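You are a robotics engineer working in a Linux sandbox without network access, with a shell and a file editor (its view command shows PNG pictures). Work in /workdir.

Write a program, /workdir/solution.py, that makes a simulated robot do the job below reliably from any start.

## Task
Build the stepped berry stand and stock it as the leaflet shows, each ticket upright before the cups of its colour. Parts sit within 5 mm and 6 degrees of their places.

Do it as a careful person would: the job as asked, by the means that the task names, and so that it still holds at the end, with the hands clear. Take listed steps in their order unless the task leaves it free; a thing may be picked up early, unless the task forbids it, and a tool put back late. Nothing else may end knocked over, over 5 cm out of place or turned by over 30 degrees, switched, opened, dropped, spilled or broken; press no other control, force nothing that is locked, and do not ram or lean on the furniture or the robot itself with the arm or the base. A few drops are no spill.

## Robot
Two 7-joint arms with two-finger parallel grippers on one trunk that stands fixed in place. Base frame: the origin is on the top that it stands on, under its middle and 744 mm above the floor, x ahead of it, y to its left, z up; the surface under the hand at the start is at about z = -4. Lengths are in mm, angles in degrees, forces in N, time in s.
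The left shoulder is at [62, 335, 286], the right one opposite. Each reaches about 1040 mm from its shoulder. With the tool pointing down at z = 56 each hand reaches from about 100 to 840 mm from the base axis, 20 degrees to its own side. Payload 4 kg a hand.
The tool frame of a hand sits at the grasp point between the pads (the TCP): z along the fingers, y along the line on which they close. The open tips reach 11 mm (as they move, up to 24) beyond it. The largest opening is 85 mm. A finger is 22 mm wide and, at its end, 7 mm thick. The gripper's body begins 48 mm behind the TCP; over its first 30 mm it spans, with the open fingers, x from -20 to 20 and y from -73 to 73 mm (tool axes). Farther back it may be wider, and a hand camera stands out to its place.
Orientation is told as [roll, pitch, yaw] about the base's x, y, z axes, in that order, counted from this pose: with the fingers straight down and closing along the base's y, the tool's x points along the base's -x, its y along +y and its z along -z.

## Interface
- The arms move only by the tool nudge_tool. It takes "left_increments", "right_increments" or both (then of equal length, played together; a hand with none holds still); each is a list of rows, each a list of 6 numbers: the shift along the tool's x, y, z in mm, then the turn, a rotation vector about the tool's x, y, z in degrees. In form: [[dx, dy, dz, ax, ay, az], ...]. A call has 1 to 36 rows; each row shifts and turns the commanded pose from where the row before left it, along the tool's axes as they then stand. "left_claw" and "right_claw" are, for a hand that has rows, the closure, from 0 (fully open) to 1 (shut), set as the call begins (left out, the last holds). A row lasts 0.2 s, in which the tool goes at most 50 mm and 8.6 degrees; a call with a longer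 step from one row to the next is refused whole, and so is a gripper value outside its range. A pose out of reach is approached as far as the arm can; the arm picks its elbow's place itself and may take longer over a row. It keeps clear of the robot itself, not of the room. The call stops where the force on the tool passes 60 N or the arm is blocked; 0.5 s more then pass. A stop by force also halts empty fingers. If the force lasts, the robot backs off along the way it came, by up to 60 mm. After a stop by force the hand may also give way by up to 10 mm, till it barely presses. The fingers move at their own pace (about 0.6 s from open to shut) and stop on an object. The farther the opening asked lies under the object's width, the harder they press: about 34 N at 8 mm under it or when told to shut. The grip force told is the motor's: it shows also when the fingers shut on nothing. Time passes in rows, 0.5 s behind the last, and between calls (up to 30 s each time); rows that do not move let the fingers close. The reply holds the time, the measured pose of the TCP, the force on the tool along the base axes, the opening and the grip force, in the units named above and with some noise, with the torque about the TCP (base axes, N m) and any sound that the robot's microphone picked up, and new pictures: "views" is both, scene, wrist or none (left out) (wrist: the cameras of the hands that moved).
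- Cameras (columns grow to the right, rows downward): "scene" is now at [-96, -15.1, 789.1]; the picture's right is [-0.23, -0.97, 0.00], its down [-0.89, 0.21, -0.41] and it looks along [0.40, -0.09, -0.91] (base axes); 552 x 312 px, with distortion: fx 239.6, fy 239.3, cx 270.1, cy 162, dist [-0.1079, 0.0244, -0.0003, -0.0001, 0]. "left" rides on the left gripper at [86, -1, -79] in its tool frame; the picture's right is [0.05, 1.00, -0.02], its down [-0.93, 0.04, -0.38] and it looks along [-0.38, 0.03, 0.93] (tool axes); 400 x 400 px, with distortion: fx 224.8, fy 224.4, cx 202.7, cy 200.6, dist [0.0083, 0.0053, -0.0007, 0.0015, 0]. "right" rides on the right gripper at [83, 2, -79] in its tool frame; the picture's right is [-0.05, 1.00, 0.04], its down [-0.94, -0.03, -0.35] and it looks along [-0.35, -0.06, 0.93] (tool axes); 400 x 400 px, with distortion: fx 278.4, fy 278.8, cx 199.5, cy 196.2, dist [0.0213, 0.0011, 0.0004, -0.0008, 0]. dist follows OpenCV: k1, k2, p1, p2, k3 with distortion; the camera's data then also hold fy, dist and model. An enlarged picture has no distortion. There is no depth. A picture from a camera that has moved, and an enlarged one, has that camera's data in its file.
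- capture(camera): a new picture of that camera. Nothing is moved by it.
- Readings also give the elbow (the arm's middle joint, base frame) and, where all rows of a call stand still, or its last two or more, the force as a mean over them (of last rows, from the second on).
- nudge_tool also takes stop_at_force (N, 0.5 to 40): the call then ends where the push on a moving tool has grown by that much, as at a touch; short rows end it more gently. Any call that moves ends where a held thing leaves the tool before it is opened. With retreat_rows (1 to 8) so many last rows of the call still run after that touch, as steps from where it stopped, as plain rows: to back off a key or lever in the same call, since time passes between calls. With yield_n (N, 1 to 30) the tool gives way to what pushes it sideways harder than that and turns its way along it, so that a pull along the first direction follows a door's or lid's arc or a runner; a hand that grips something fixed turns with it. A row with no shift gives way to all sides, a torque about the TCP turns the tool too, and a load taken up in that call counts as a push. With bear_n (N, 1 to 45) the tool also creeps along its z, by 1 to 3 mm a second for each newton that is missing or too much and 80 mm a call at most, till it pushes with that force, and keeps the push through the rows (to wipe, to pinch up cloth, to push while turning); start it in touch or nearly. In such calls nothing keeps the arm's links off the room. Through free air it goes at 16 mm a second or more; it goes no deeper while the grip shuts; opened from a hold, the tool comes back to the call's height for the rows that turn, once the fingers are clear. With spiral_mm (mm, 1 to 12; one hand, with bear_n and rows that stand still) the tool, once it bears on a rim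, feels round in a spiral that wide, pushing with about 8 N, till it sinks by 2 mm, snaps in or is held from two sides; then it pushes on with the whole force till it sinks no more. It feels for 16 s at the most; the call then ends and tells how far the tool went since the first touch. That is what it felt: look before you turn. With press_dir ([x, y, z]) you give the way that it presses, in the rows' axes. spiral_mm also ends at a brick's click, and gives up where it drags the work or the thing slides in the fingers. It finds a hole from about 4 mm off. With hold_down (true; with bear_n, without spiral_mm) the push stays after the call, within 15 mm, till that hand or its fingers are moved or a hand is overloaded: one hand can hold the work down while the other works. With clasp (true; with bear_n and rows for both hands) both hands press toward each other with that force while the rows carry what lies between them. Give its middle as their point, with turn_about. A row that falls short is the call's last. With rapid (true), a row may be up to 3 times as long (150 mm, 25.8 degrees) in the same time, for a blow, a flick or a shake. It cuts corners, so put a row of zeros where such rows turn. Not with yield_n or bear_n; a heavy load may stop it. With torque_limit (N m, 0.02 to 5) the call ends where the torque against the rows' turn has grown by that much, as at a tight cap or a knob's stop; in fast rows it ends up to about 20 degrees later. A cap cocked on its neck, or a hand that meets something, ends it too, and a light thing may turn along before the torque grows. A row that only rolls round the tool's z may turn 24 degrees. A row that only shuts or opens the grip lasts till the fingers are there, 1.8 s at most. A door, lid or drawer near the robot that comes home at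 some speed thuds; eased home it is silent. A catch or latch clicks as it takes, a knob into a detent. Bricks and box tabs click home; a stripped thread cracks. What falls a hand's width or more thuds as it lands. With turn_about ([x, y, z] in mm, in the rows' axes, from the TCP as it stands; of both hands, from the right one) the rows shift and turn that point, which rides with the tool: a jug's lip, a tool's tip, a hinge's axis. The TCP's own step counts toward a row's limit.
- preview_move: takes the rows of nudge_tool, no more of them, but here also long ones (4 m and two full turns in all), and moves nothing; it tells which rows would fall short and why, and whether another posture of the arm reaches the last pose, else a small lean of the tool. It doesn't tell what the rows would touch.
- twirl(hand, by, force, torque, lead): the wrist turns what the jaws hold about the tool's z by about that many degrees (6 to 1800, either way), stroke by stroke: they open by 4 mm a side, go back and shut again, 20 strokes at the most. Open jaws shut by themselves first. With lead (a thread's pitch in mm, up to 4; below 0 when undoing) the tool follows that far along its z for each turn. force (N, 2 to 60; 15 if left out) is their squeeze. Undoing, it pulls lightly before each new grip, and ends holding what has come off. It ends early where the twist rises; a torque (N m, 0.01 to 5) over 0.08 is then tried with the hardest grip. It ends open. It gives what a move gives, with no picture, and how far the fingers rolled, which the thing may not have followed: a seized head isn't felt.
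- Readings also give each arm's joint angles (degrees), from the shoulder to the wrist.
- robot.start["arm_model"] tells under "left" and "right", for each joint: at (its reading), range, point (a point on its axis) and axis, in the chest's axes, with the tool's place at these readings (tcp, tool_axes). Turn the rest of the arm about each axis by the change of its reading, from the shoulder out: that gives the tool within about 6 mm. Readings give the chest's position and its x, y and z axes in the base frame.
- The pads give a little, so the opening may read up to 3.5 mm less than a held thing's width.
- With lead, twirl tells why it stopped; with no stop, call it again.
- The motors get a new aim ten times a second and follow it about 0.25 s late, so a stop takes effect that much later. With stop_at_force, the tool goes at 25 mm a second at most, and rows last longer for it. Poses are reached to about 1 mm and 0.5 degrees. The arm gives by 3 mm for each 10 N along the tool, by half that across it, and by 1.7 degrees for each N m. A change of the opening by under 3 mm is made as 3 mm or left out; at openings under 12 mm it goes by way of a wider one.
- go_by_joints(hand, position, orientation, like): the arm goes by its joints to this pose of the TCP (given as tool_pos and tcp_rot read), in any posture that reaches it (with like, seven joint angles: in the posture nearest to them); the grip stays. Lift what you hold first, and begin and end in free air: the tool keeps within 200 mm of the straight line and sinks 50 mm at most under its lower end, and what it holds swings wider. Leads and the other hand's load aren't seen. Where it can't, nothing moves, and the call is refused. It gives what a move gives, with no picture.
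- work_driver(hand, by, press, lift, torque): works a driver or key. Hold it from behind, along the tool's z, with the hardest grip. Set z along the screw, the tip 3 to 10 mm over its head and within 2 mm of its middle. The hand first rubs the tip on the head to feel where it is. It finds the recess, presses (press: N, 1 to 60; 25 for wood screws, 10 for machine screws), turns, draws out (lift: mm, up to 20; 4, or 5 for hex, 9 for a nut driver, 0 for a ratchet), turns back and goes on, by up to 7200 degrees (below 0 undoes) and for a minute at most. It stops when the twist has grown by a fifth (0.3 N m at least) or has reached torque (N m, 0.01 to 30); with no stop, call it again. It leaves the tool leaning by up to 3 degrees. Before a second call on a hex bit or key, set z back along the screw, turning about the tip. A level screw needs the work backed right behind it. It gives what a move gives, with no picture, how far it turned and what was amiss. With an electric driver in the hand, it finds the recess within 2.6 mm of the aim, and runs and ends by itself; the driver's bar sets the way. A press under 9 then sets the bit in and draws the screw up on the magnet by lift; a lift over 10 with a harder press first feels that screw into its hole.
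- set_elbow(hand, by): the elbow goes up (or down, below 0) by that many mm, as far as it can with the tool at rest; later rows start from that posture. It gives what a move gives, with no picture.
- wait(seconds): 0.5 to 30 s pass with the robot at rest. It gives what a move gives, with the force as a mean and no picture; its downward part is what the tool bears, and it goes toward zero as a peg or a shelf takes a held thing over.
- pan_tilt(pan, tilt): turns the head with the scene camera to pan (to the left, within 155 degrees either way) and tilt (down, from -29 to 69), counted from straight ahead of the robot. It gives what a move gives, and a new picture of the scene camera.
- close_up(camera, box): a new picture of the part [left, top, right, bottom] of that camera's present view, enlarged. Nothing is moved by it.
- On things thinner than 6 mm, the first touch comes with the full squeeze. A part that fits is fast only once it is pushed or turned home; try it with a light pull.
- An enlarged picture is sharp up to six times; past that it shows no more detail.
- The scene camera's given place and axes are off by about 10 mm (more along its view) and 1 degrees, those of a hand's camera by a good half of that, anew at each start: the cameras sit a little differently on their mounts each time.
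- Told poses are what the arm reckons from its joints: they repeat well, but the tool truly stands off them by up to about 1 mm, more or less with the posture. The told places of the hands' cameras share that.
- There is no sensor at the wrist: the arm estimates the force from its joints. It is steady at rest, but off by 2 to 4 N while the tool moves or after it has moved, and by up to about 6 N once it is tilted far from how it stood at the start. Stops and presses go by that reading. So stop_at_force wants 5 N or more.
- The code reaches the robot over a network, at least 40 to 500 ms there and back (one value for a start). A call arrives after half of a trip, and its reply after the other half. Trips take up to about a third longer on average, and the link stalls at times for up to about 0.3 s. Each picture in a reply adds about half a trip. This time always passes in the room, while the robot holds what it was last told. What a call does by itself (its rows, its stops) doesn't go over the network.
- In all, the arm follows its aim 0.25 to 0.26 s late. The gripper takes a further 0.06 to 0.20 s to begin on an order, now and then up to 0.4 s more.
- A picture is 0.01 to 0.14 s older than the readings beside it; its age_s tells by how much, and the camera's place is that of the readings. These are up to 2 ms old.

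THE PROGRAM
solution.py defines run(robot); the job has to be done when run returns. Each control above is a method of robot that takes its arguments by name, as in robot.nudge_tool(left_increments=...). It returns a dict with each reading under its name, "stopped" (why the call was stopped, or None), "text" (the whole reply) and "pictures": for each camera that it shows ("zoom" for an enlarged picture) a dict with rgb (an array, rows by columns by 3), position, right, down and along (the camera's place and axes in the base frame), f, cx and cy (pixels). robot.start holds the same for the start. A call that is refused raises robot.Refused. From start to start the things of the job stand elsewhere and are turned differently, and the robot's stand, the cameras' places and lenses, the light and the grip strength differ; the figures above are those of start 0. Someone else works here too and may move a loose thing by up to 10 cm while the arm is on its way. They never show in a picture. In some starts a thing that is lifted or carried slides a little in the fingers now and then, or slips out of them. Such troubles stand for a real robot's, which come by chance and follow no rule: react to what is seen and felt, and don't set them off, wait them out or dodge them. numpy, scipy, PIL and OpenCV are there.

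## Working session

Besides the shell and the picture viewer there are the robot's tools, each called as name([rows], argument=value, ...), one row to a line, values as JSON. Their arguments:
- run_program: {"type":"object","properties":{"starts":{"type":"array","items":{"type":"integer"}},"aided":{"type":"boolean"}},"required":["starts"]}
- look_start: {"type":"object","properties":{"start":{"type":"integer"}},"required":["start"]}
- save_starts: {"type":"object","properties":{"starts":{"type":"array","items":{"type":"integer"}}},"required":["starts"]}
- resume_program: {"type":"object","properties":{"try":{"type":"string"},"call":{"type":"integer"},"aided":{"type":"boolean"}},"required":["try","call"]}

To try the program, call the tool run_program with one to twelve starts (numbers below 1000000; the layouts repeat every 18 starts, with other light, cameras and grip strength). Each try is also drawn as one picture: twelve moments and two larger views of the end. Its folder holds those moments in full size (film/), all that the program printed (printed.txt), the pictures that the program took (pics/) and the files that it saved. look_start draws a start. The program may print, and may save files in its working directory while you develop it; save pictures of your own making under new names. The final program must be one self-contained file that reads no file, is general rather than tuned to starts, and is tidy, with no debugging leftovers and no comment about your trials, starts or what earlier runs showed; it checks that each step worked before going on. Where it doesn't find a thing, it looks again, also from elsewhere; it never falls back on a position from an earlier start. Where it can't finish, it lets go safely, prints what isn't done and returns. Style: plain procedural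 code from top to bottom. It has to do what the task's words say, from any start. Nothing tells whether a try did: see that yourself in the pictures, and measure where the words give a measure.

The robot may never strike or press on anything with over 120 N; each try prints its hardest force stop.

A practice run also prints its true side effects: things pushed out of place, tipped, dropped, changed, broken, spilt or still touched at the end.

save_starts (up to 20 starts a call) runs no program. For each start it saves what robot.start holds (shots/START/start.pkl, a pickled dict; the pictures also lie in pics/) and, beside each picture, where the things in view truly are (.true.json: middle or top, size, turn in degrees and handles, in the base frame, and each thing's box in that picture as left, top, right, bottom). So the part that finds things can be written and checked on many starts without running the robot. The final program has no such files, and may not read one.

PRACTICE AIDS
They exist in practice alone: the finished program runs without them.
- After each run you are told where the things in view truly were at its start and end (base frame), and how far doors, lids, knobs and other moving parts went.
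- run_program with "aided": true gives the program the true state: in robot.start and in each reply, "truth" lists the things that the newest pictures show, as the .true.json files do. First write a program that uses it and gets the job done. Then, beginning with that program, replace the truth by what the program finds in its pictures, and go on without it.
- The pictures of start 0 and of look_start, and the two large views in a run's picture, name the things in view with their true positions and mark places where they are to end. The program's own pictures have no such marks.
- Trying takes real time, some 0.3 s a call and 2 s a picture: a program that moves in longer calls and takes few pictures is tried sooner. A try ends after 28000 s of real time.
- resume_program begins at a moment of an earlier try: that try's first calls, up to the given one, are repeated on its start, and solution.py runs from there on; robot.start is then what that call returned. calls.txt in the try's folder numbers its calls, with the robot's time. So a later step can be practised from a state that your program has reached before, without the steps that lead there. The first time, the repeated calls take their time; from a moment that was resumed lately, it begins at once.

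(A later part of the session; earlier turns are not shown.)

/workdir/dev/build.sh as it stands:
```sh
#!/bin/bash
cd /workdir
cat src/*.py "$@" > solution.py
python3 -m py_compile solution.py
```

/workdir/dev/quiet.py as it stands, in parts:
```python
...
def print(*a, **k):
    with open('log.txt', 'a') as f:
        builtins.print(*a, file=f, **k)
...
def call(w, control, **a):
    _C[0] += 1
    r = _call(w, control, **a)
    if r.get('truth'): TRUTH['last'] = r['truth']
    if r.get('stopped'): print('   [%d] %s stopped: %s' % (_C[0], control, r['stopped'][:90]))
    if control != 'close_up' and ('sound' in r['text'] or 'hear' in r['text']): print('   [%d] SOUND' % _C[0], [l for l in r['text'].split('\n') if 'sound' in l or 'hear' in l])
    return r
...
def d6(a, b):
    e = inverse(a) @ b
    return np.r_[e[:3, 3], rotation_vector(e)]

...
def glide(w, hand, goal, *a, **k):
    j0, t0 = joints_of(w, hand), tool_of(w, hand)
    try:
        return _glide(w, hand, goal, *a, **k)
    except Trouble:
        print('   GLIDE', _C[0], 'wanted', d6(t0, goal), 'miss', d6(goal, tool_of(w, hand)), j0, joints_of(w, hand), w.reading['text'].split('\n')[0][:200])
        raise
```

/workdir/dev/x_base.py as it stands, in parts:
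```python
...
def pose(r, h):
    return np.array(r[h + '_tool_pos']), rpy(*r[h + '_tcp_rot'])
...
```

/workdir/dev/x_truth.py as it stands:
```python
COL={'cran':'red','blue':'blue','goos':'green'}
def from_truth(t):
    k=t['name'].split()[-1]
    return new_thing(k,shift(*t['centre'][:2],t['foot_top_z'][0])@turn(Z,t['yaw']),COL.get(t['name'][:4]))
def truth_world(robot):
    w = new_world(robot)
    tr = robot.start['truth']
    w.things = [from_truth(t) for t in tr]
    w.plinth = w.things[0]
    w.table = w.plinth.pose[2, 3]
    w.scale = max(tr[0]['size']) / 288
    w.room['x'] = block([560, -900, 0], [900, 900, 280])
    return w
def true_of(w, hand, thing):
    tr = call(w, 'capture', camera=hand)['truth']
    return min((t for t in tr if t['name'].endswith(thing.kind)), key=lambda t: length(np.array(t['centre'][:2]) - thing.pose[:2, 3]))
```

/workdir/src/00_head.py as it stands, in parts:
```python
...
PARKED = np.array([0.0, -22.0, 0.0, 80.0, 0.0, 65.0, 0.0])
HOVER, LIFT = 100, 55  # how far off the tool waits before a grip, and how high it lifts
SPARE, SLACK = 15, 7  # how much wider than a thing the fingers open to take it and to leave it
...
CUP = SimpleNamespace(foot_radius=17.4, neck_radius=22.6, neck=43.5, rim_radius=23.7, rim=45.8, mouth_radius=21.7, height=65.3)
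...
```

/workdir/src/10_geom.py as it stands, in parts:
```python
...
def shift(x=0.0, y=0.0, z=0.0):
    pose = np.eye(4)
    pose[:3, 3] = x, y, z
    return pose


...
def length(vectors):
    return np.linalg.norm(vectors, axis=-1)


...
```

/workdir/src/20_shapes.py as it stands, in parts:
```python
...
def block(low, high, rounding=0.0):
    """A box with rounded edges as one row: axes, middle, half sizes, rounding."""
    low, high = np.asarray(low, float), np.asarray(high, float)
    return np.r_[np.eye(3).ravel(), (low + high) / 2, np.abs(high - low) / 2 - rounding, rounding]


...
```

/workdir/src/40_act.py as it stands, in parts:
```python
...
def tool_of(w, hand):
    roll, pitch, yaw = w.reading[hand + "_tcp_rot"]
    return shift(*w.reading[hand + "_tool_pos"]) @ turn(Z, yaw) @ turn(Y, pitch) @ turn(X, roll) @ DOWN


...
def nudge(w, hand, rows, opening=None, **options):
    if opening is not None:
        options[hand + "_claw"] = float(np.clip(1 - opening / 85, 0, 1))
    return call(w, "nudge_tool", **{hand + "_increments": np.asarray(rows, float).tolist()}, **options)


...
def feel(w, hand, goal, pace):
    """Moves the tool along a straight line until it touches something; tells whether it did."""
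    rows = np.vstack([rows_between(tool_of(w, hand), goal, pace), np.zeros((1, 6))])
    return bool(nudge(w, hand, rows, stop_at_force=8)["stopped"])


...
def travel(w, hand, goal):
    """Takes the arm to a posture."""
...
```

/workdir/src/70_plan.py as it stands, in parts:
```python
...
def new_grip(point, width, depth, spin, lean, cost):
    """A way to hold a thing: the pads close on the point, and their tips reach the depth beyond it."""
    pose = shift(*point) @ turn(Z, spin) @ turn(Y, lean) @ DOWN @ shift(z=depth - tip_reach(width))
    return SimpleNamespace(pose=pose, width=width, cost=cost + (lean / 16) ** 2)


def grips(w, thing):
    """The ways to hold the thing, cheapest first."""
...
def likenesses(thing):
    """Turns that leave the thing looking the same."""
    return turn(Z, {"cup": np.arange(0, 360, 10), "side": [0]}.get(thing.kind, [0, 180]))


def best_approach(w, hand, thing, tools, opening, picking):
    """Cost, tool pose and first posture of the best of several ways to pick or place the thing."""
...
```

View /workdir/runs/016_start3/film.png

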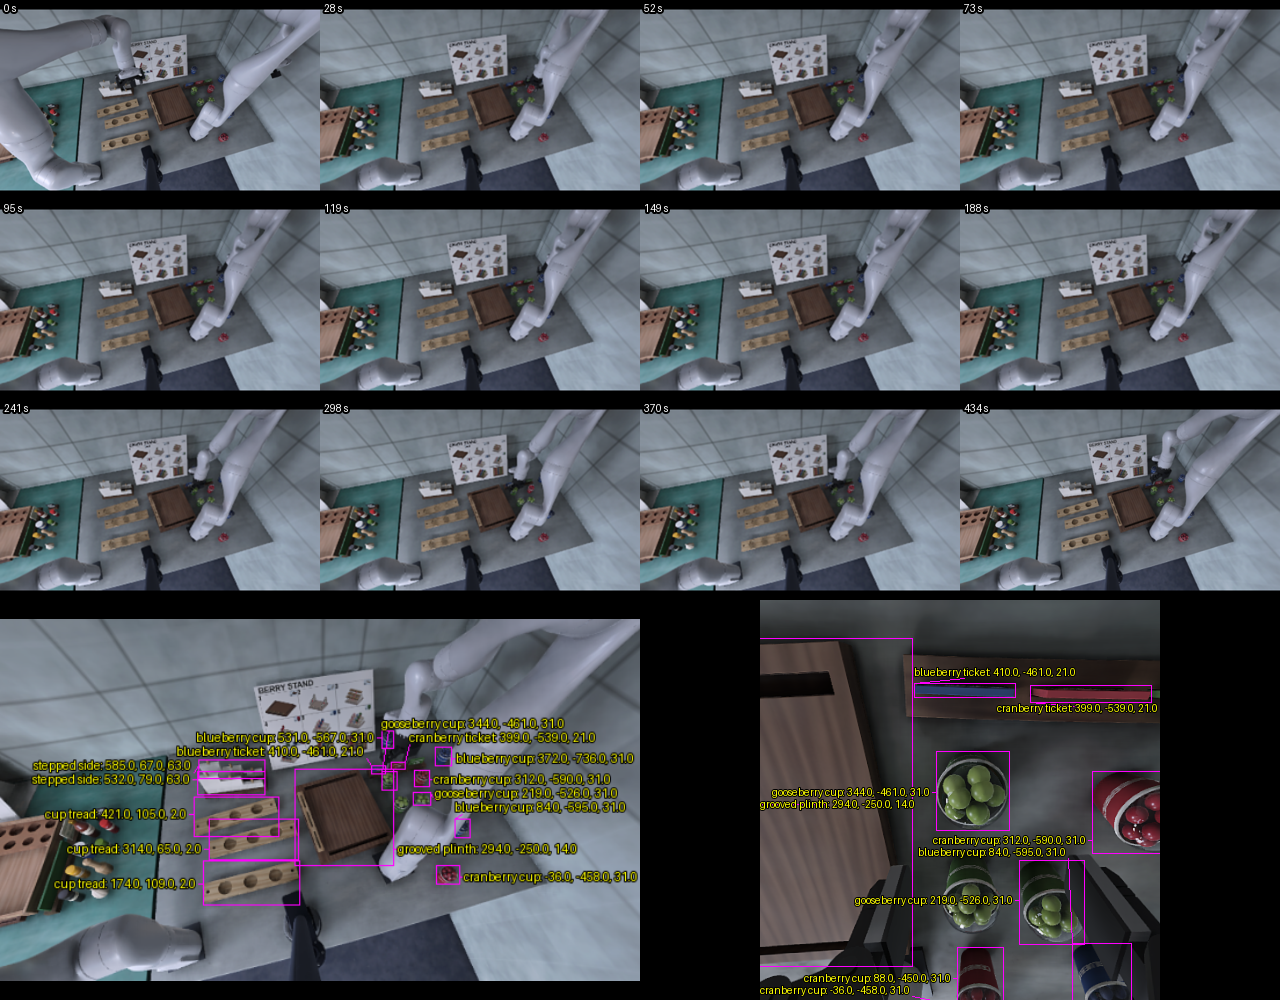

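```bash
cd /workdir && cat > dev/x_cup.py <<'E'
def run(robot):
    w = truth_world(robot)
    cups = [t for t in w.things if t.kind == 'cup' and t.pose[0, 3] < 470]
    w.room['y'] = block([-500, min(t.pose[1, 3] for t in w.things) - 110, 0], [900, -1500, 1280])
    for a in w.arms.values(): a.limits[3, 1] = 134
    def sf(hand, o):
        return nudge(w, hand, np.zeros((1, 6)), o)
    travel(w, 'left', PARKED)
    i = 0
    hand = 'right'
    for thing in cups:
        try:
            g = grips(w, thing)[0]
            g = new_grip(w.scale * (CUP.rim - 1) * Z, g.width, 20, 0, 0, 0)
            c, tool, joints = best_approach(w, hand, thing, thing.pose @ likenesses(thing) @ g.pose, g.width + SPARE, True)
            if tool is None or i >= 1: continue
            travel(w, hand, joints)
            glide(w, hand, tool @ shift(z=-50), 10, g.width + SPARE)
            t = true_of(w, hand, thing)
            if length(tool[:2, 3] - t['centre'][:2]) < 3 and not feel(w, hand, tool, 5):
                print('CUP', hand, round(g.width, 1), t['name'], t['centre'])
                for by, force, lead in ((-6, 2, -1), (6, 2, -1), (-6, 3, -4), (-30, 3, -4), (-400, 3, -1), (-6, 3, -0.1)):
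                    c0 = w.reading['clock']
                    r = call(w, 'twirl', hand=hand, by=by, force=force, lead=lead)
                    print('  ', by, force, lead, 't %.1f' % (r['clock'] - c0), round(r[hand + '_width'] - g.width, 1), r[hand + '_grip_force'], d6(tool, tool_of(w, hand)), [l for l in r['text'].split('\n') if not l.startswith(('left', 'right', 'chest', 'head', 'clock'))])
                    r = nudge(w, hand, [[0, 0, -4, 0, 0, 0]] * 3)
                    print('      up', round(r[hand + '_width'] - g.width, 1), r[hand + '_grip_force'], true_of(w, hand, thing)['centre'])
                    glide(w, hand, shift(z=tool[2, 3] - tool_of(w, hand)[2, 3]) @ tool_of(w, hand), 8)
                    sf(hand, g.width + 6)
                    glide(w, hand, tool, 8)
                i += 1
            sf(hand, g.width + SPARE)
            glide(w, hand, tool @ shift(z=-HOVER), 20)
        except Trouble as t:
            print('T', t)
E
dev/build.sh dev/quiet.py dev/x_truth.py dev/x_cup.py
```

```text
(no output)
```

run_program(starts=[3,6], aided=true)

```text
start 3: the program ran to its end; ended at 99 s after 43 calls; force stops 0; side effects: bs cranberry2 broken; the hand isn't clear of bs cranberry2; pressed on wall tiles with the arm or base; picture: runs/018_start3/film.png
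truly, at the start (base frame, mm): grooved plinth middle [305.0, -252.0, 14.0], turned 178.0 degrees; stepped side middle [532.0, 79.0, 63.0], turned 77.0 degrees; stepped side middle [585.0, 67.0, 63.0], turned 77.0 degrees; cup tread middle [174.0, 109.0, 2.0], turned 84.0 degrees; cup tread middle [314.0, 65.0, 2.0], turned -95.0 degrees; cup tread middle [421.0, 105.0, 2.0], turned -92.0 degrees; cranberry cup middle [-36.0, -458.0, 31.0], turned 92.0 degrees; cranberry cup middle [88.0, -450.0, 31.0], turned -148.0 degrees; cranberry cup middle [312.0, -590.0, 31.0], turned -139.0 degrees; cranberry ticket middle [399.0, -539.0, 21.0], turned -98.0 degrees; blueberry cup middle [372.0, -736.0, 31.0], turned 28.0 degrees; blueberry cup middle [84.0, -595.0, 31.0], turned -106.0 degrees; blueberry cup middle [531.0, -567.0, 31.0], turned -6.0 degrees; blueberry ticket middle [410.0, -461.0, 21.0], turned 82.0 degrees; gooseberry cup middle [219.0, -526.0, 31.0], turned 14.0 degrees; gooseberry cup middle [341.0, -461.0, 31.0], turned 49.0 degrees
truly, at the end (base frame, mm): grooved plinth middle [305.0, -252.0, 14.0], turned 178.0 degrees; stepped side middle [532.0, 79.0, 63.0], turned 77.0 degrees; stepped side middle [585.0, 67.0, 63.0], turned 77.0 degrees; cup tread middle [174.0, 109.0, 2.0], turned 84.0 degrees; cup tread middle [314.0, 65.0, 2.0], turned -95.0 degrees; cup tread middle [421.0, 105.0, 2.0], turned -92.0 degrees; cranberry cup middle [-36.0, -458.0, 31.0], turned 92.0 degrees; cranberry cup middle [311.0, -593.0, 31.0], turned 89.0 degrees; cranberry ticket middle [399.0, -539.0, 21.0], turned -98.0 degrees; blueberry cup middle [84.0, -595.0, 31.0], turned -106.0 degrees; blueberry cup middle [531.0, -567.0, 31.0], turned -6.0 degrees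; blueberry ticket middle [410.0, -461.0, 21.0], turned 82.0 degrees; gooseberry cup middle [219.0, -526.0, 31.0], turned 14.0 degrees; gooseberry cup middle [341.0, -461.0, 31.0], turned 49.0 degrees; gooseberry cup middle [238.0, -452.0, 31.0], turned -3.0 degrees; gooseberry ticket middle [388.0, -618.0, 21.0], turned 82.0 degrees

start 6: the program ran to its end; ended at 332 s after 154 calls; force stops 0; side effects: bs cranberry1 broken; bs blueberry0 broken; bs blueberry2 broken; bs gooseberry0 broken; picture: runs/018_start6/film.png
truly, at the start (base frame, mm): grooved plinth middle [263.0, 53.0, 14.0], turned -94.0 degrees; stepped side middle [441.0, 205.0, 59.0], turned 88.0 degrees; stepped side middle [490.0, 204.0, 59.0], turned 88.0 degrees; cup tread middle [171.0, 457.0, 3.0], turned 90.0 degrees; cup tread middle [294.0, 359.0, 3.0], turned -89.0 degrees; cup tread middle [391.0, 361.0, 3.0], turned -99.0 degrees; cranberry cup middle [194.0, -277.0, 29.0], turned -80.0 degrees; cranberry cup middle [338.0, -446.0, 29.0], turned 23.0 degrees; cranberry cup middle [559.0, -266.0, 29.0], turned 162.0 degrees; cranberry ticket middle [406.0, -256.0, 20.0], turned -93.0 degrees; blueberry cup middle [226.0, -165.0, 29.0], turned -106.0 degrees; blueberry cup middle [-10.0, -194.0, 29.0], turned 32.0 degrees; blueberry cup middle [430.0, -64.0, 29.0], turned -80.0 degrees; blueberry ticket middle [410.0, -184.0, 21.0], turned -93.0 degrees; gooseberry cup middle [342.0, -383.0, 29.0], turned 162.0 degrees; gooseberry cup middle [101.0, -166.0, 29.0], turned 80.0 degrees
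truly, at the end (base frame, mm): grooved plinth middle [263.0, 53.0, 14.0], turned -94.0 degrees; stepped side middle [441.0, 205.0, 59.0], turned 88.0 degrees; stepped side middle [490.0, 204.0, 59.0], turned 88.0 degrees; cup tread middle [171.0, 457.0, 3.0], turned 90.0 degrees; cup tread middle [294.0, 359.0, 3.0], turned -89.0 degrees; cup tread middle [391.0, 361.0, 3.0], turned -99.0 degrees; cranberry cup middle [194.0, -277.0, 29.0], turned -80.0 degrees; cranberry cup middle [339.0, -445.0, 29.0], turned -125.0 degrees; cranberry cup middle [559.0, -266.0, 29.0], turned 162.0 degrees; cranberry ticket middle [406.0, -256.0, 20.0], turned -93.0 degrees; blueberry cup middle [223.0, -156.0, 29.0], turned 134.0 degrees; blueberry cup middle [-10.0, -194.0, 29.0], turned 32.0 degrees; blueberry cup middle [430.0, -65.0, 29.0], turned 154.0 degrees; blueberry ticket middle [410.0, -184.0, 21.0], turned -93.0 degrees; gooseberry cup middle [344.0, -381.0, 29.0], turned -12.0 degrees; gooseberry cup middle [101.0, -166.0, 29.0], turned 80.0 degrees
```

```bash
cd /workdir && for s in 3 6; do echo "### $s"; cat runs/018_start$s/log.txt | sed 's/nudge_tool stopped.*held thing left.*/LEFT/' | cut -c1-420; done
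```

```text
### 3
T go_by_joints was refused: it found no way there; nothing moved
T go_by_joints was refused: it found no way there; nothing moved
CUP right 51.0 cranberry cup [312.0, -590.0, 31.0]
   [10] twirl stopped: the grip shut on nothing
   -6 2 -1 t 1.8 -16.2 65.3 [-0.8   0.21 -0.42 -0.2  -0.2   0.1 ] ['fingers rolled: 0.0', 'strokes: 0', 'stopped: the grip shut on nothing']
      up -28.2 71.4 [312.0, -590.0, 42.0]
   6 2 -1 t 5.2 -16.9 0.1 [ 0.04 -0.14  1.28 -0.12  0.29  5.9 ] ['fingers rolled: 6.0', 'strokes: 1']
      up -16.9 0.1 [313.0, -591.0, 31.0]
   -6 3 -4 t 5.2 -18.1 0.0 [ 0.44 -0.24  0.28  0.08 -0.3  -6.  ] ['fingers rolled: -6.0', 'strokes: 1']
      up -18.1 0.2 [313.0, -590.0, 31.0]
   -30 3 -4 t 6.1 -18.6 0.0 [ -0.65  -0.55  -0.42  -0.07   0.12 -29.9 ] ['fingers rolled: -30.0', 'strokes: 1']
      up -18.6 0.0 [313.0, -589.0, 31.0]
   [34] twirl stopped: it has come off its thread and is still held
   -400 3 -1 t 10.9 -28.7 71.7 [  0.19   2.41  -5.52  -0.04  -0.13 149.8 ] ['fingers rolled: -210.0', 'strokes: 2', 'stopped: it has come off its thread and is still held']
      up -28.7 71.5 [311.0, -593.0, 48.0]
   [39] nudge_tool stopped: stopped in row 4 (right hand): the arm was blocked (upper arm on something outside); the c
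   GLIDE 39 wanted [  -1.25    2.58   -0.47    0.04    0.13 -149.8 ] miss [  0.97   5.87  -6.02  -0.06   1.   127.3 ] [-87.   53.7 -63.5 120.2  65.2  52.5 165.3] [-91.7  80.7 -93.7 120.2  80.7  89.  175.1] clock: 86.5
T stopped in row 4 (right hand): the arm was blocked (upper arm on something outside); the commanded pose is now the measured one
   [40] go_by_joints stopped: stopped (right hand): the arm was blocked (upper arm on something outside); the commanded 
T stopped (right hand): the arm was blocked (upper arm on something outside); the commanded pose is now the measured one
   [41] go_by_joints stopped: stopped (right hand): the arm was blocked (upper arm on something outside); the commanded 
T stopped (right hand): the arm was blocked (upper arm on something outside); the commanded pose is now the measured one
   [42] go_by_joints stopped: stopped (right hand): the arm was blocked (upper arm on something outside); the commanded 
T stopped (right hand): the arm was blocked (upper arm on something outside); the commanded pose is now the measured one
   [43] go_by_joints stopped: stopped (right hand): the arm was blocked (upper arm on something outside); the commanded 
T stopped (right hand): the arm was blocked (upper arm on something outside); the commanded pose is now the measured one
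### 6
T go_by_joints was refused: it found no way there; nothing moved
CUP right 46.6 cranberry cup [338.0, -446.0, 29.0]
   -6 2 -1 t 4.6 -17.4 0.1 [-0.41  0.09  0.14  0.1  -0.01 -6.1 ] ['fingers rolled: -6.0', 'strokes: 1']
      up -17.4 0.0 [339.0, -446.0, 29.0]
   6 2 -1 t 5.0 -17.1 0.1 [ 0.14 -0.03 -0.06 -0.02  0.3   6.  ] ['fingers rolled: 6.0', 'strokes: 1']
      up -17.1 0.1 [339.0, -446.0, 29.0]
   -6 3 -4 t 5.2 -17.4 0.0 [ 0.14 -0.03  0.04  0.09 -0.11 -5.9 ] ['fingers rolled: -6.0', 'strokes: 1']
      up -17.4 0.1 [338.0, -446.0, 29.0]
   -30 3 -4 t 5.5 -17.4 0.1 [  0.08   0.05  -0.66  -0.03  -0.1  -30.3 ] ['fingers rolled: -30.0', 'strokes: 1']
      up -17.4 0.1 [338.0, -446.0, 29.0]
   [33] twirl stopped: the arm was blocked (upper arm on something outside); the commanded pose is now the measur
   -400 3 -1 t 9.3 -27.8 74.7 [ -1.73   1.74  -1.06   0.08  -0.6  167.7 ] ['the right upper arm leant on something, up to 25 N', 'stops so far: 1', 'stopped: the arm was blocked (upper arm on something outside); the commanded pose is now the measured one', 'fingers rolled: -172.0', 'strokes: 2']
      up -27.8 75.1 [337.0, -445.0, 42.0]
   [38] nudge_tool stopped: stopped in row 3 (right hand): the arm was blocked (upper arm on something outside); the c
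   GLIDE 38 wanted [  -2.34    1.61    0.47    0.06    0.59 -167.7 ] miss [ -6.21   2.4   -3.56  -0.1   -1.42 160.49] [-45.6  33.8 -31.4 132.7  45.9  24.1  20.7] [-45.8  33.7 -33.1 132.7  47.7  24.8  25.2] clock: 84.2
T stopped in row 3 (right hand): the arm was blocked (upper arm on something outside); the commanded pose is now the measured one
CUP right 46.6 blueberry cup [226.0, -165.0, 29.0]
   -6 2 -1 t 4.6 -17.4 0.0 [-0.21 -0.36 -1.16 -0.09  0.21 -6.1 ] ['hardest press of base, trunk or arm so far: 56 N', 'stops so far: 2', 'fingers rolled: -6.0', 'strokes: 1']
      up -17.4 0.0 [226.0, -166.0, 29.0]
   6 2 -1 t 4.9 -17.4 0.1 [ 1.1   0.2   0.54 -0.01  0.1   6.  ] ['hardest press of base, trunk or arm so far: 56 N', 'stops so far: 2', 'fingers rolled: 6.0', 'strokes: 1']
      up -17.4 0.1 [226.0, -165.0, 29.0]
   -6 3 -4 t 4.9 -17.8 0.0 [ 0.    0.   -0.06  0.01  0.1  -5.8 ] ['hardest press of base, trunk or arm so far: 56 N', 'stops so far: 2', 'fingers rolled: -6.0', 'strokes: 1']
      up -17.8 0.0 [226.0, -166.0, 29.0]
   -30 3 -4 t 6.1 -17.4 0.0 [ -0.07   0.12  -0.06   0.14  -0.25 -30.1 ] ['hardest press of base, trunk or arm so far: 56 N', 'stops so far: 2', 'fingers rolled: -30.0', 'strokes: 1']
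      up -17.4 0.1 [225.0, -166.0, 29.0]
   [69] twirl stopped: it has come off its thread and is still held
   -400 3 -1 t 26.1 -29.4 74.8 [ -0.3    2.58  -6.06   0.13  -0.04 149.9 ] ['hardest press of base, trunk or arm so far: 56 N', 'stops so far: 2', 'fingers rolled: -390.0', 'strokes: 3', 'stopped: it has come off its thread and is still held']
      up -29.4 74.6 [224.0, -156.0, 46.0]
   GLIDE 74 wanted [  -0.99    0.68    1.27   -0.39    0.11 -149.8 ] miss [ -1.21   0.14   0.54  -0.09   0.07 106.4 ] [  4.1  40.5 -56.3 143.7  73.6  34.  160.9] [   7.2  102.3 -119.8  143.9   72.5  117.4  175.5] clock: 170.1
T the right hand fell short
T no clear way for the right arm
CUP right 46.6 blueberry cup [430.0, -64.0, 29.0]
   -6 2 -1 t 5.4 -17.1 0.1 [-0.85 -0.85 -2.66 -0.18  0.41 -6.1 ] ['hardest press of base, trunk or arm so far: 56 N', 'stops so far: 2', 'fingers rolled: -6.0', 'strokes: 1']
      up -17.1 0.0 [429.0, -64.0, 29.0]
   6 2 -1 t 5.2 -17.4 0.0 [-0.4   0.32  0.04  0.1   0.01  5.9 ] ['hardest press of base, trunk or arm so far: 56 N', 'stops so far: 2', 'fingers rolled: 6.0', 'strokes: 1']
      up -17.4 0.1 [430.0, -64.0, 29.0]
   -6 3 -4 t 4.9 -17.8 0.2 [-0.17 -0.27 -0.06  0.    0.   -5.8 ] ['hardest press of base, trunk or arm so far: 56 N', 'stops so far: 2', 'fingers rolled: -6.0', 'strokes: 1']
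      up -17.8 0.0 [430.0, -65.0, 29.0]
   -30 3 -4 t 5.8 -17.4 0.1 [  0.43   0.1   -0.86   0.12  -0.35 -30.  ] ['hardest press of base, trunk or arm so far: 56 N', 'stops so far: 2', 'fingers rolled: -30.0', 'strokes: 1']
      up -17.4 0.1 [430.0, -65.0, 29.0]
   [105] twirl stopped: it has come off its thread and is still held
   -400 3 -1 t 10.2 -27.1 66.2 [ -0.64   0.77  -6.26   0.04   0.13 149.9 ] ['hardest press of base, trunk or arm so far: 56 N', 'stops so far: 2', 'fingers rolled: -210.0', 'strokes: 2', 'stopped: it has come off its thread and is still held']
      up -27.1 66.4 [430.0, -65.0, 47.0]
   GLIDE 110 wanted [  -0.81    0.4    -0.54   -0.17   -0.1  -149.9 ] miss [ -0.59   0.55   0.64   0.17   0.05 125.1 ] [  2.8  55.  -55.  102.8  56.   54.1 167. ] [  -1.9   96.5 -107.8  102.8   92.8  108.6  175.4] clock: 244.6
T the right hand fell short
CUP right 46.6 gooseberry cup [342.0, -383.0, 29.0]
   -6 2 -1 t 5.2 -17.1 0.0 [-0.    0.   -0.96 -0.02 -0.3  -6.1 ] ['hardest press of base, trunk or arm so far: 56 N', 'stops so far: 2', 'fingers rolled: -6.0', 'strokes: 1']
      up -17.1 0.1 [342.0, -383.0, 29.0]
   6 2 -1 t 4.9 -17.1 0.0 [-0.25 -0.62  0.34  0.28  0.42  6.2 ] ['hardest press of base, trunk or arm so far: 56 N', 'stops so far: 2', 'fingers rolled: 6.0', 'strokes: 1']
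      up -17.1 0.0 [342.0, -384.0, 29.0]
   -6 3 -4 t 5.2 -17.1 0.1 [-0.33  0.37  0.24 -0.19  0.11 -6.1 ] ['hardest press of base, trunk or arm so far: 56 N', 'stops so far: 2', 'fingers rolled: -6.0', 'strokes: 1']
      up -17.1 0.1 [342.0, -384.0, 29.0]
   -30 3 -4 t 5.8 -17.1 0.2 [ -0.04   0.64  -0.46  -0.15  -0.17 -30.2 ] ['hardest press of base, trunk or arm so far: 56 N', 'stops so far: 2', 'fingers rolled: -30.0', 'strokes: 1']
      up -17.1 0.0 [342.0, -384.0, 29.0]
   [141] twirl stopped: the arm was blocked (upper arm on something outside); the commanded pose is now the measur
   -400 3 -1 t 8.3 -29.8 74.6 [   2.52    0.79   -5.16   -0.17   -1.32 -158.09] ['the right upper arm leant on something, up to 59 N', 'hardest press of base, trunk or arm so far: 56 N', 'stops so far: 3', 'stopped: the arm was blocked (upper arm on something outside); the commanded pose is now the measured one', 'fingers rolled: -143.0', 'strokes: 2']
      up -29.8 75.1 [345.0, -381.0, 46.0]
   -6 3 -0.1 t 4.9 -20.6 0.0 [ 0.19  0.84  0.74 -0.09  0.11 -6.  ] ['hardest press of base, trunk or arm so far: 56 N', 'stops so far: 3', 'fingers rolled: -6.0', 'strokes: 1']
      up -20.6 0.1 [344.0, -381.0, 29.0]
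```

```bash
cd /workdir && ls && ls src dev runs && wc -l src/*.py && cat dev/build.sh dev/quiet.py && cat src/00_head.py src/10_geom.py
```

```text
__pycache__
dev
pics
runs
shots
solution.py
src
start0
dev:
build.sh
c1.py
geo.py
geo2.py
kin0.py
mont.py
off.py
ortho.py
p1.py
quiet.py
rect0.py
t0.py
t1.py
t2.py
t3.py
t4.py
t5.py
v0.py
v1.py
v2.py
v3.py
v4.py
v5.py
v6.py
v7.py
x_base.py
x_cup.py
x_rel.py
x_truth.py

runs:
002_start0
004_start0
005_start0
005_start14
005_start9
006_start7
006_start8
007_start0
007_start1
007_start2
007_start3
007_start4
007_start5
007_start6
007_start7
007_start8
008_start18
008_start19
008_start20
008_start21
008_start22
008_start23
008_start24
008_start25
008_start26
009_start2
010_start2
011_start0
011_start1
011_start3
011_start4
011_start5
011_start6
012_start1
012_start4
012_start6
013_start0
013_start1
013_start3
013_start5
013_start6
014_start1
014_start3
014_start5
015_start1
016_start1
016_start3
016_start6
017_start1
017_start3
017_start4
018_start3
018_start6

src:
00_head.py
10_geom.py
20_shapes.py
25_clear.py
30_see.py
40_act.py
50_find.py
60_survey.py
70_plan.py
75_move_parts.py
80_world.py
   51 src/00_head.py
  148 src/10_geom.py
  178 src/20_shapes.py
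   71 src/25_clear.py
  121 src/30_see.py
  221 src/40_act.py
  213 src/50_find.py
  125 src/60_survey.py
   77 src/70_plan.py
  163 src/75_move_parts.py
   86 src/80_world.py
 1454 total
#!/bin/bash
cd /workdir
cat src/*.py "$@" > solution.py
python3 -m py_compile solution.py
import builtins, pickle, time
_W = []
def print(*a, **k):
    with open('log.txt', 'a') as f:
        builtins.print(*a, file=f, **k)
np.set_printoptions(precision=2, suppress=True, linewidth=200)
_snap, _call, _N, _C = snap, call, [0], [0]
TRUTH = {}
def call(w, control, **a):
    _C[0] += 1
    r = _call(w, control, **a)
    if r.get('truth'): TRUTH['last'] = r['truth']
    if r.get('stopped'): print('   [%d] %s stopped: %s' % (_C[0], control, r['stopped'][:90]))
    if control != 'close_up' and ('sound' in r['text'] or 'hear' in r['text']): print('   [%d] SOUND' % _C[0], [l for l in r['text'].split('\n') if 'sound' in l or 'hear' in l])
    return r
def state(w):
    d = {k: v for k, v in vars(w).items() if k != 'robot'}
    d['reading'] = {k: v for k, v in w.reading.items() if k != 'pictures'}
    return d
def snap(w, camera, box=None):
    v = _snap(w, camera, box)
    d = state(w)
    d['things'] = [SimpleNamespace(**{k: x for k, x in vars(t).items() if k not in ('edges', 'spots', 'core', 'blocks')}) for t in w.things]
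    d['held'] = {h: next((i for i, t in enumerate(w.things) if t is w.held[h]), None) for h in HANDS}
    d.pop('plinth'); d.pop('steps', None)
    pickle.dump(({**vars(v), 'image': cv2.imencode('.png', np.clip(v.image, 0, 255).astype(np.uint8))[1]}, d), open('v%04d.pkl' % _C[0], 'wb'))
    return v
def checkpoint(w):
    pickle.dump(state(w), open('w%04d.pkl' % _C[0], 'wb'))
    print('== call', _C[0], 'clock', w.reading['clock'], 'cpu', round(time.process_time()))
def d6(a, b):
    e = inverse(a) @ b
    return np.r_[e[:3, 3], rotation_vector(e)]

_glide = glide
def glide(w, hand, goal, *a, **k):
    j0, t0 = joints_of(w, hand), tool_of(w, hand)
    try:
        return _glide(w, hand, goal, *a, **k)
    except Trouble:
        print('   GLIDE', _C[0], 'wanted', d6(t0, goal), 'miss', d6(goal, tool_of(w, hand)), j0, joints_of(w, hand), w.reading['text'].split('\n')[0][:200])
        raise
"""Builds the stepped berry stand and stocks it as the leaflet shows.

Lengths are in mm and angles in degrees. A pose is a 4 x 4 matrix in the base frame.
"""
from types import SimpleNamespace

import cv2
import numpy as np
from scipy import ndimage
from scipy.sparse.csgraph import dijkstra
from scipy.spatial.transform import Rotation

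HANDS = ("left", "right")
X, Y, Z = np.eye(3)
DOWN = np.diag([-1.0, 1.0, -1.0, 1.0])
PARKED = np.array([0.0, -22.0, 0.0, 80.0, 0.0, 65.0, 0.0])
HOVER, LIFT = 100, 55  # how far off the tool waits before a grip, and how high it lifts
SPARE, SLACK = 15, 7  # how much wider than a thing the fingers open to take it and to leave it

# Proportions of the kit; its size is measured. A part's origin is the middle of its foot, x runs along it.
# The plinth's ticket rail lies toward -y, a side's highest step toward +x.
PLINTH = SimpleNamespace(length=288, width=240, height=21.8, groove_x=123.2, groove_y=10.9, groove_length=198,
                         groove_width=12.85, rail_y=-108.5, rail_length=218.6, rail_width=17.8, rail_top=33.8, pitch=73.55,
                         slot_length=57.25, slot_width=4.85, groove_floor=4, slot_floor=22)
SIDE = SimpleNamespace(run=65.45, thickness=11.9, low=37.7, rise=31.7, peg_radius=3.9, peg_shoulder=13.5, peg_height=16)
TREAD = SimpleNamespace(length=274, width=53.6, height=12.9, hole_x=123.1, hole_radius=4.4, pitch=73.4, pocket_radius=19.75,
                        pocket_floor=4)
TICKET = SimpleNamespace(length=55.55, thickness=3.97, height=39.7)
CUP = SimpleNamespace(foot_radius=17.4, neck_radius=22.6, neck=43.5, rim_radius=23.7, rim=45.8, mouth_radius=21.7, height=65.3)
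RACK = SimpleNamespace(floor=4, depth=16)
LEAFLET = SimpleNamespace(width=438, height=310, slope=60)
# How far under a part's width the fingers close, how deep its seat is, and how far above the seat's floor it is let go.
SQUEEZE = {"side": 8, "tread": 8, "cup": 4.8, "ticket": 4}
ENTRY = {"side": 18, "tread": 16, "cup": 9, "ticket": 12}
LET_GO = {"side": 0, "tread": 0, "cup": 0, "ticket": 4}
# Share of its outline that a picture has to show for a part to count as seen.
TRUST = {"side": 0.7, "tread": 0.8, "cup": 0.55, "ticket": 0.7}

# Weights of red, green and blue that rise across an edge toward the named surface.
BRIGHT = np.array([0.33, 0.34, 0.33])
WOODEN = np.array([1.0, 0.0, -1.0])
CHALKY = np.array([0.0, 0.3, 0.7])
COLOURS = {"red": np.array([0.8, -0.8, 0.0]), "green": np.array([-0.7, 1.5, -0.8]), "blue": np.array([-0.6, -0.5, 1.1])}
# Hue, its leeway and the least saturation of a paint, in the plane of log(red / green) and log(green / blue).
PAINTS = {"wood": (46, 34, 0.12), "red": (-6, 24, 0.35), "green": (118, 34, 0.18), "blue": (-110, 32, 0.15)}


class Trouble(Exception):
    """A step did not work out."""


# ---------------------------------------------------------------- poses

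def shift(x=0.0, y=0.0, z=0.0):
    pose = np.eye(4)
    pose[:3, 3] = x, y, z
    return pose


def turn(axis, angle):
    """Pose, or array of poses, turned about an axis through the origin."""
    angle = np.radians(np.asarray(angle, float))[..., None, None]
    cross = np.zeros((4, 4))
    cross[:3, :3] = np.cross(np.eye(3), axis)
    return np.eye(4) + np.sin(angle) * cross + (1 - np.cos(angle)) * (cross @ cross)


def twist(values):
    """Pose from a shift and a rotation vector."""
    pose = shift(*values[:3])
    pose[:3, :3] = cv2.Rodrigues(np.radians(np.asarray(values[3:6], float)))[0]
    return pose


def rotation_vector(pose):
    return Rotation.from_matrix(pose[..., :3, :3]).as_rotvec(degrees=True)


def inverse(pose):
    return np.linalg.inv(pose)


def apply(pose, points):
    points = np.asarray(points, float)
    if pose.ndim == 2:
        return points @ pose[:3, :3].T + pose[:3, 3]
    return points @ pose[..., :3, :3].swapaxes(-1, -2) + pose[..., None, :3, 3]


def length(vectors):
    return np.linalg.norm(vectors, axis=-1)


def unit(vectors):
    return vectors / np.maximum(length(vectors), 1e-9)[..., None]


def wrap(angle):
    return (angle + 180.0) % 360.0 - 180.0


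def bearing(x, y):
    return np.degrees(np.arctan2(y, x))


def yaw_of(pose):
    return bearing(pose[0, 0], pose[1, 0])


def tilt_of(pose):
    return np.degrees(np.arccos(np.clip(pose[2, 2], -1, 1)))


def gap(a, b):
    """Distance and angle between two poses."""
    return length(a[:3, 3] - b[:3, 3]), length(rotation_vector(inverse(a) @ b))


def between(a, b, share):
    pose = a @ twist(np.r_[0, 0, 0, rotation_vector(inverse(a) @ b) * share])
    pose[:3, 3] += (b[:3, 3] - a[:3, 3]) * share
    return pose


# ---------------------------------------------------------------- arm kinematics

def chain(arm, joints):
    """Tool poses, joint places and joint axes for rows of joint angles."""
    joints = np.atleast_2d(joints)
    pose = np.tile(arm.chest, (len(joints), 1, 1))
    places, axes = [], []
    for i, (point, axis) in enumerate(zip(arm.points, arm.axes)):
        places.append(pose[:, :3, :3] @ point + pose[:, :3, 3])
        axes.append(pose[:, :3, :3] @ axis)
        link = turn(axis, joints[:, i] - arm.at[i])
        link[:, :3, 3] = point - link[:, :3, :3] @ point
        pose = pose @ link
    return pose @ arm.tool, np.stack(places, 1), np.stack(axes, 1)


def read_arm(start, hand):
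    model = start["arm_model"][hand]
    chest, tool = shift(*start["chest position"]), shift(*model["tcp"])
    chest[:3, :3] = Rotation.from_matrix(np.array(start["chest axes"]).T).as_matrix()
    tool[:3, :3] = Rotation.from_matrix(np.array(model["tool_axes"]).T).as_matrix()
    arm = SimpleNamespace(chest=chest, tool=tool, at=np.array(model["at"]), limits=np.array(model["range"]),
                          points=np.array(model["point"]), axes=unit(np.array(model["axis"])))
    arm.upright, places, axes = (value[0] for value in chain(arm, np.zeros(7)))
    arm.signs = np.sign(axes @ (Y + Z))
    arm.shoulder = np.r_[places[0, :2], places[1, 2]]
    arm.links = np.diff([places[1, 2], places[3, 2], places[5, 2], arm.upright[2, 3]])
    return arm


def follow(arm, joints, poses, rounds=3):
    """Least joint motion that brings the tool to nearby poses, and whether it gets there."""
    joints = np.array(np.atleast_2d(joints), float)
    for _ in range(rounds + 1):
        tool, places, axes = chain(arm, joints)
        miss = np.c_[(poses[..., :3, 3] - tool[:, :3, 3]) / 1000,
                     np.radians(rotation_vector(poses[..., :3, :3] @ tool[:, :3, :3].swapaxes(1, 2)))]
        rates = np.concatenate([np.cross(axes, tool[:, None, :3, 3] - places) / 1000, axes], 2)
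        step = rates @ np.linalg.solve(rates.swapaxes(1, 2) @ rates + 1e-5 * np.eye(6), miss[..., None])
        joints += np.clip(np.degrees(step[..., 0]), -20, 20)
    return joints, length(miss) < 1.5e-3


def postures(arm, poses, swivels):
    """Joint angles for tool poses, the elbow swung from its highest place by the given angles."""
    upper, fore, hand = arm.links
    reach = poses[:, :3, 3] - hand * poses[:, :3, 2] - arm.shoulder
    span = np.clip(length(reach), 1.1 * (upper - fore), 0.999 * (upper + fore))
    along = unit(reach)
    side = unit(np.cross(Z, along))
    out = (upper ** 2 - fore ** 2 + span ** 2) / (2 * span)
    swivels = np.radians(swivels)[:, None]
    elbow = along * out[:, None] + np.sqrt(upper ** 2 - out ** 2)[:, None] * (
        np.cos(swivels) * np.cross(along, side) + np.sin(swivels) * side)
    sense = np.where((elbow[:, :2] * along[:, :2]).sum(1) < 0, -1.0, 1.0)
    frame = np.tile(np.eye(4), (len(poses), 1, 1))
    joints = []
    for link, sign in ((elbow, sense), (along * span[:, None] - elbow, 1.0), (poses[:, :3, 2], None)):
        x, y, z = np.einsum("nij,ni->jn", frame[:, :3, :3], link)
        if sign is None:
            sign = np.where(x < -np.abs(y), -1.0, 1.0)
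        joints += [bearing(sign * x, sign * y), sign * bearing(z, np.hypot(x, y))]
        frame = frame @ turn(Z, joints[-2]) @ turn(Y, joints[-1])
    rest = frame[:, :3, :3].swapaxes(1, 2) @ poses[:, :3, :3] @ arm.upright[:3, :3].T
    joints.append(bearing(rest[:, 0, 0], rest[:, 1, 0]))
    joints, reached = follow(arm, np.stack(joints, 1) * arm.signs, poses, 2)
    return wrap(joints), reached


def joint_room(arm, joints):
    """Degrees left to the nearest joint limit; a nearly straight elbow counts as one."""
    room = np.minimum(joints - arm.limits[:, 0], arm.limits[:, 1] - joints).min(-1)
    return np.minimum(room, joints[..., 3] - 14)
```

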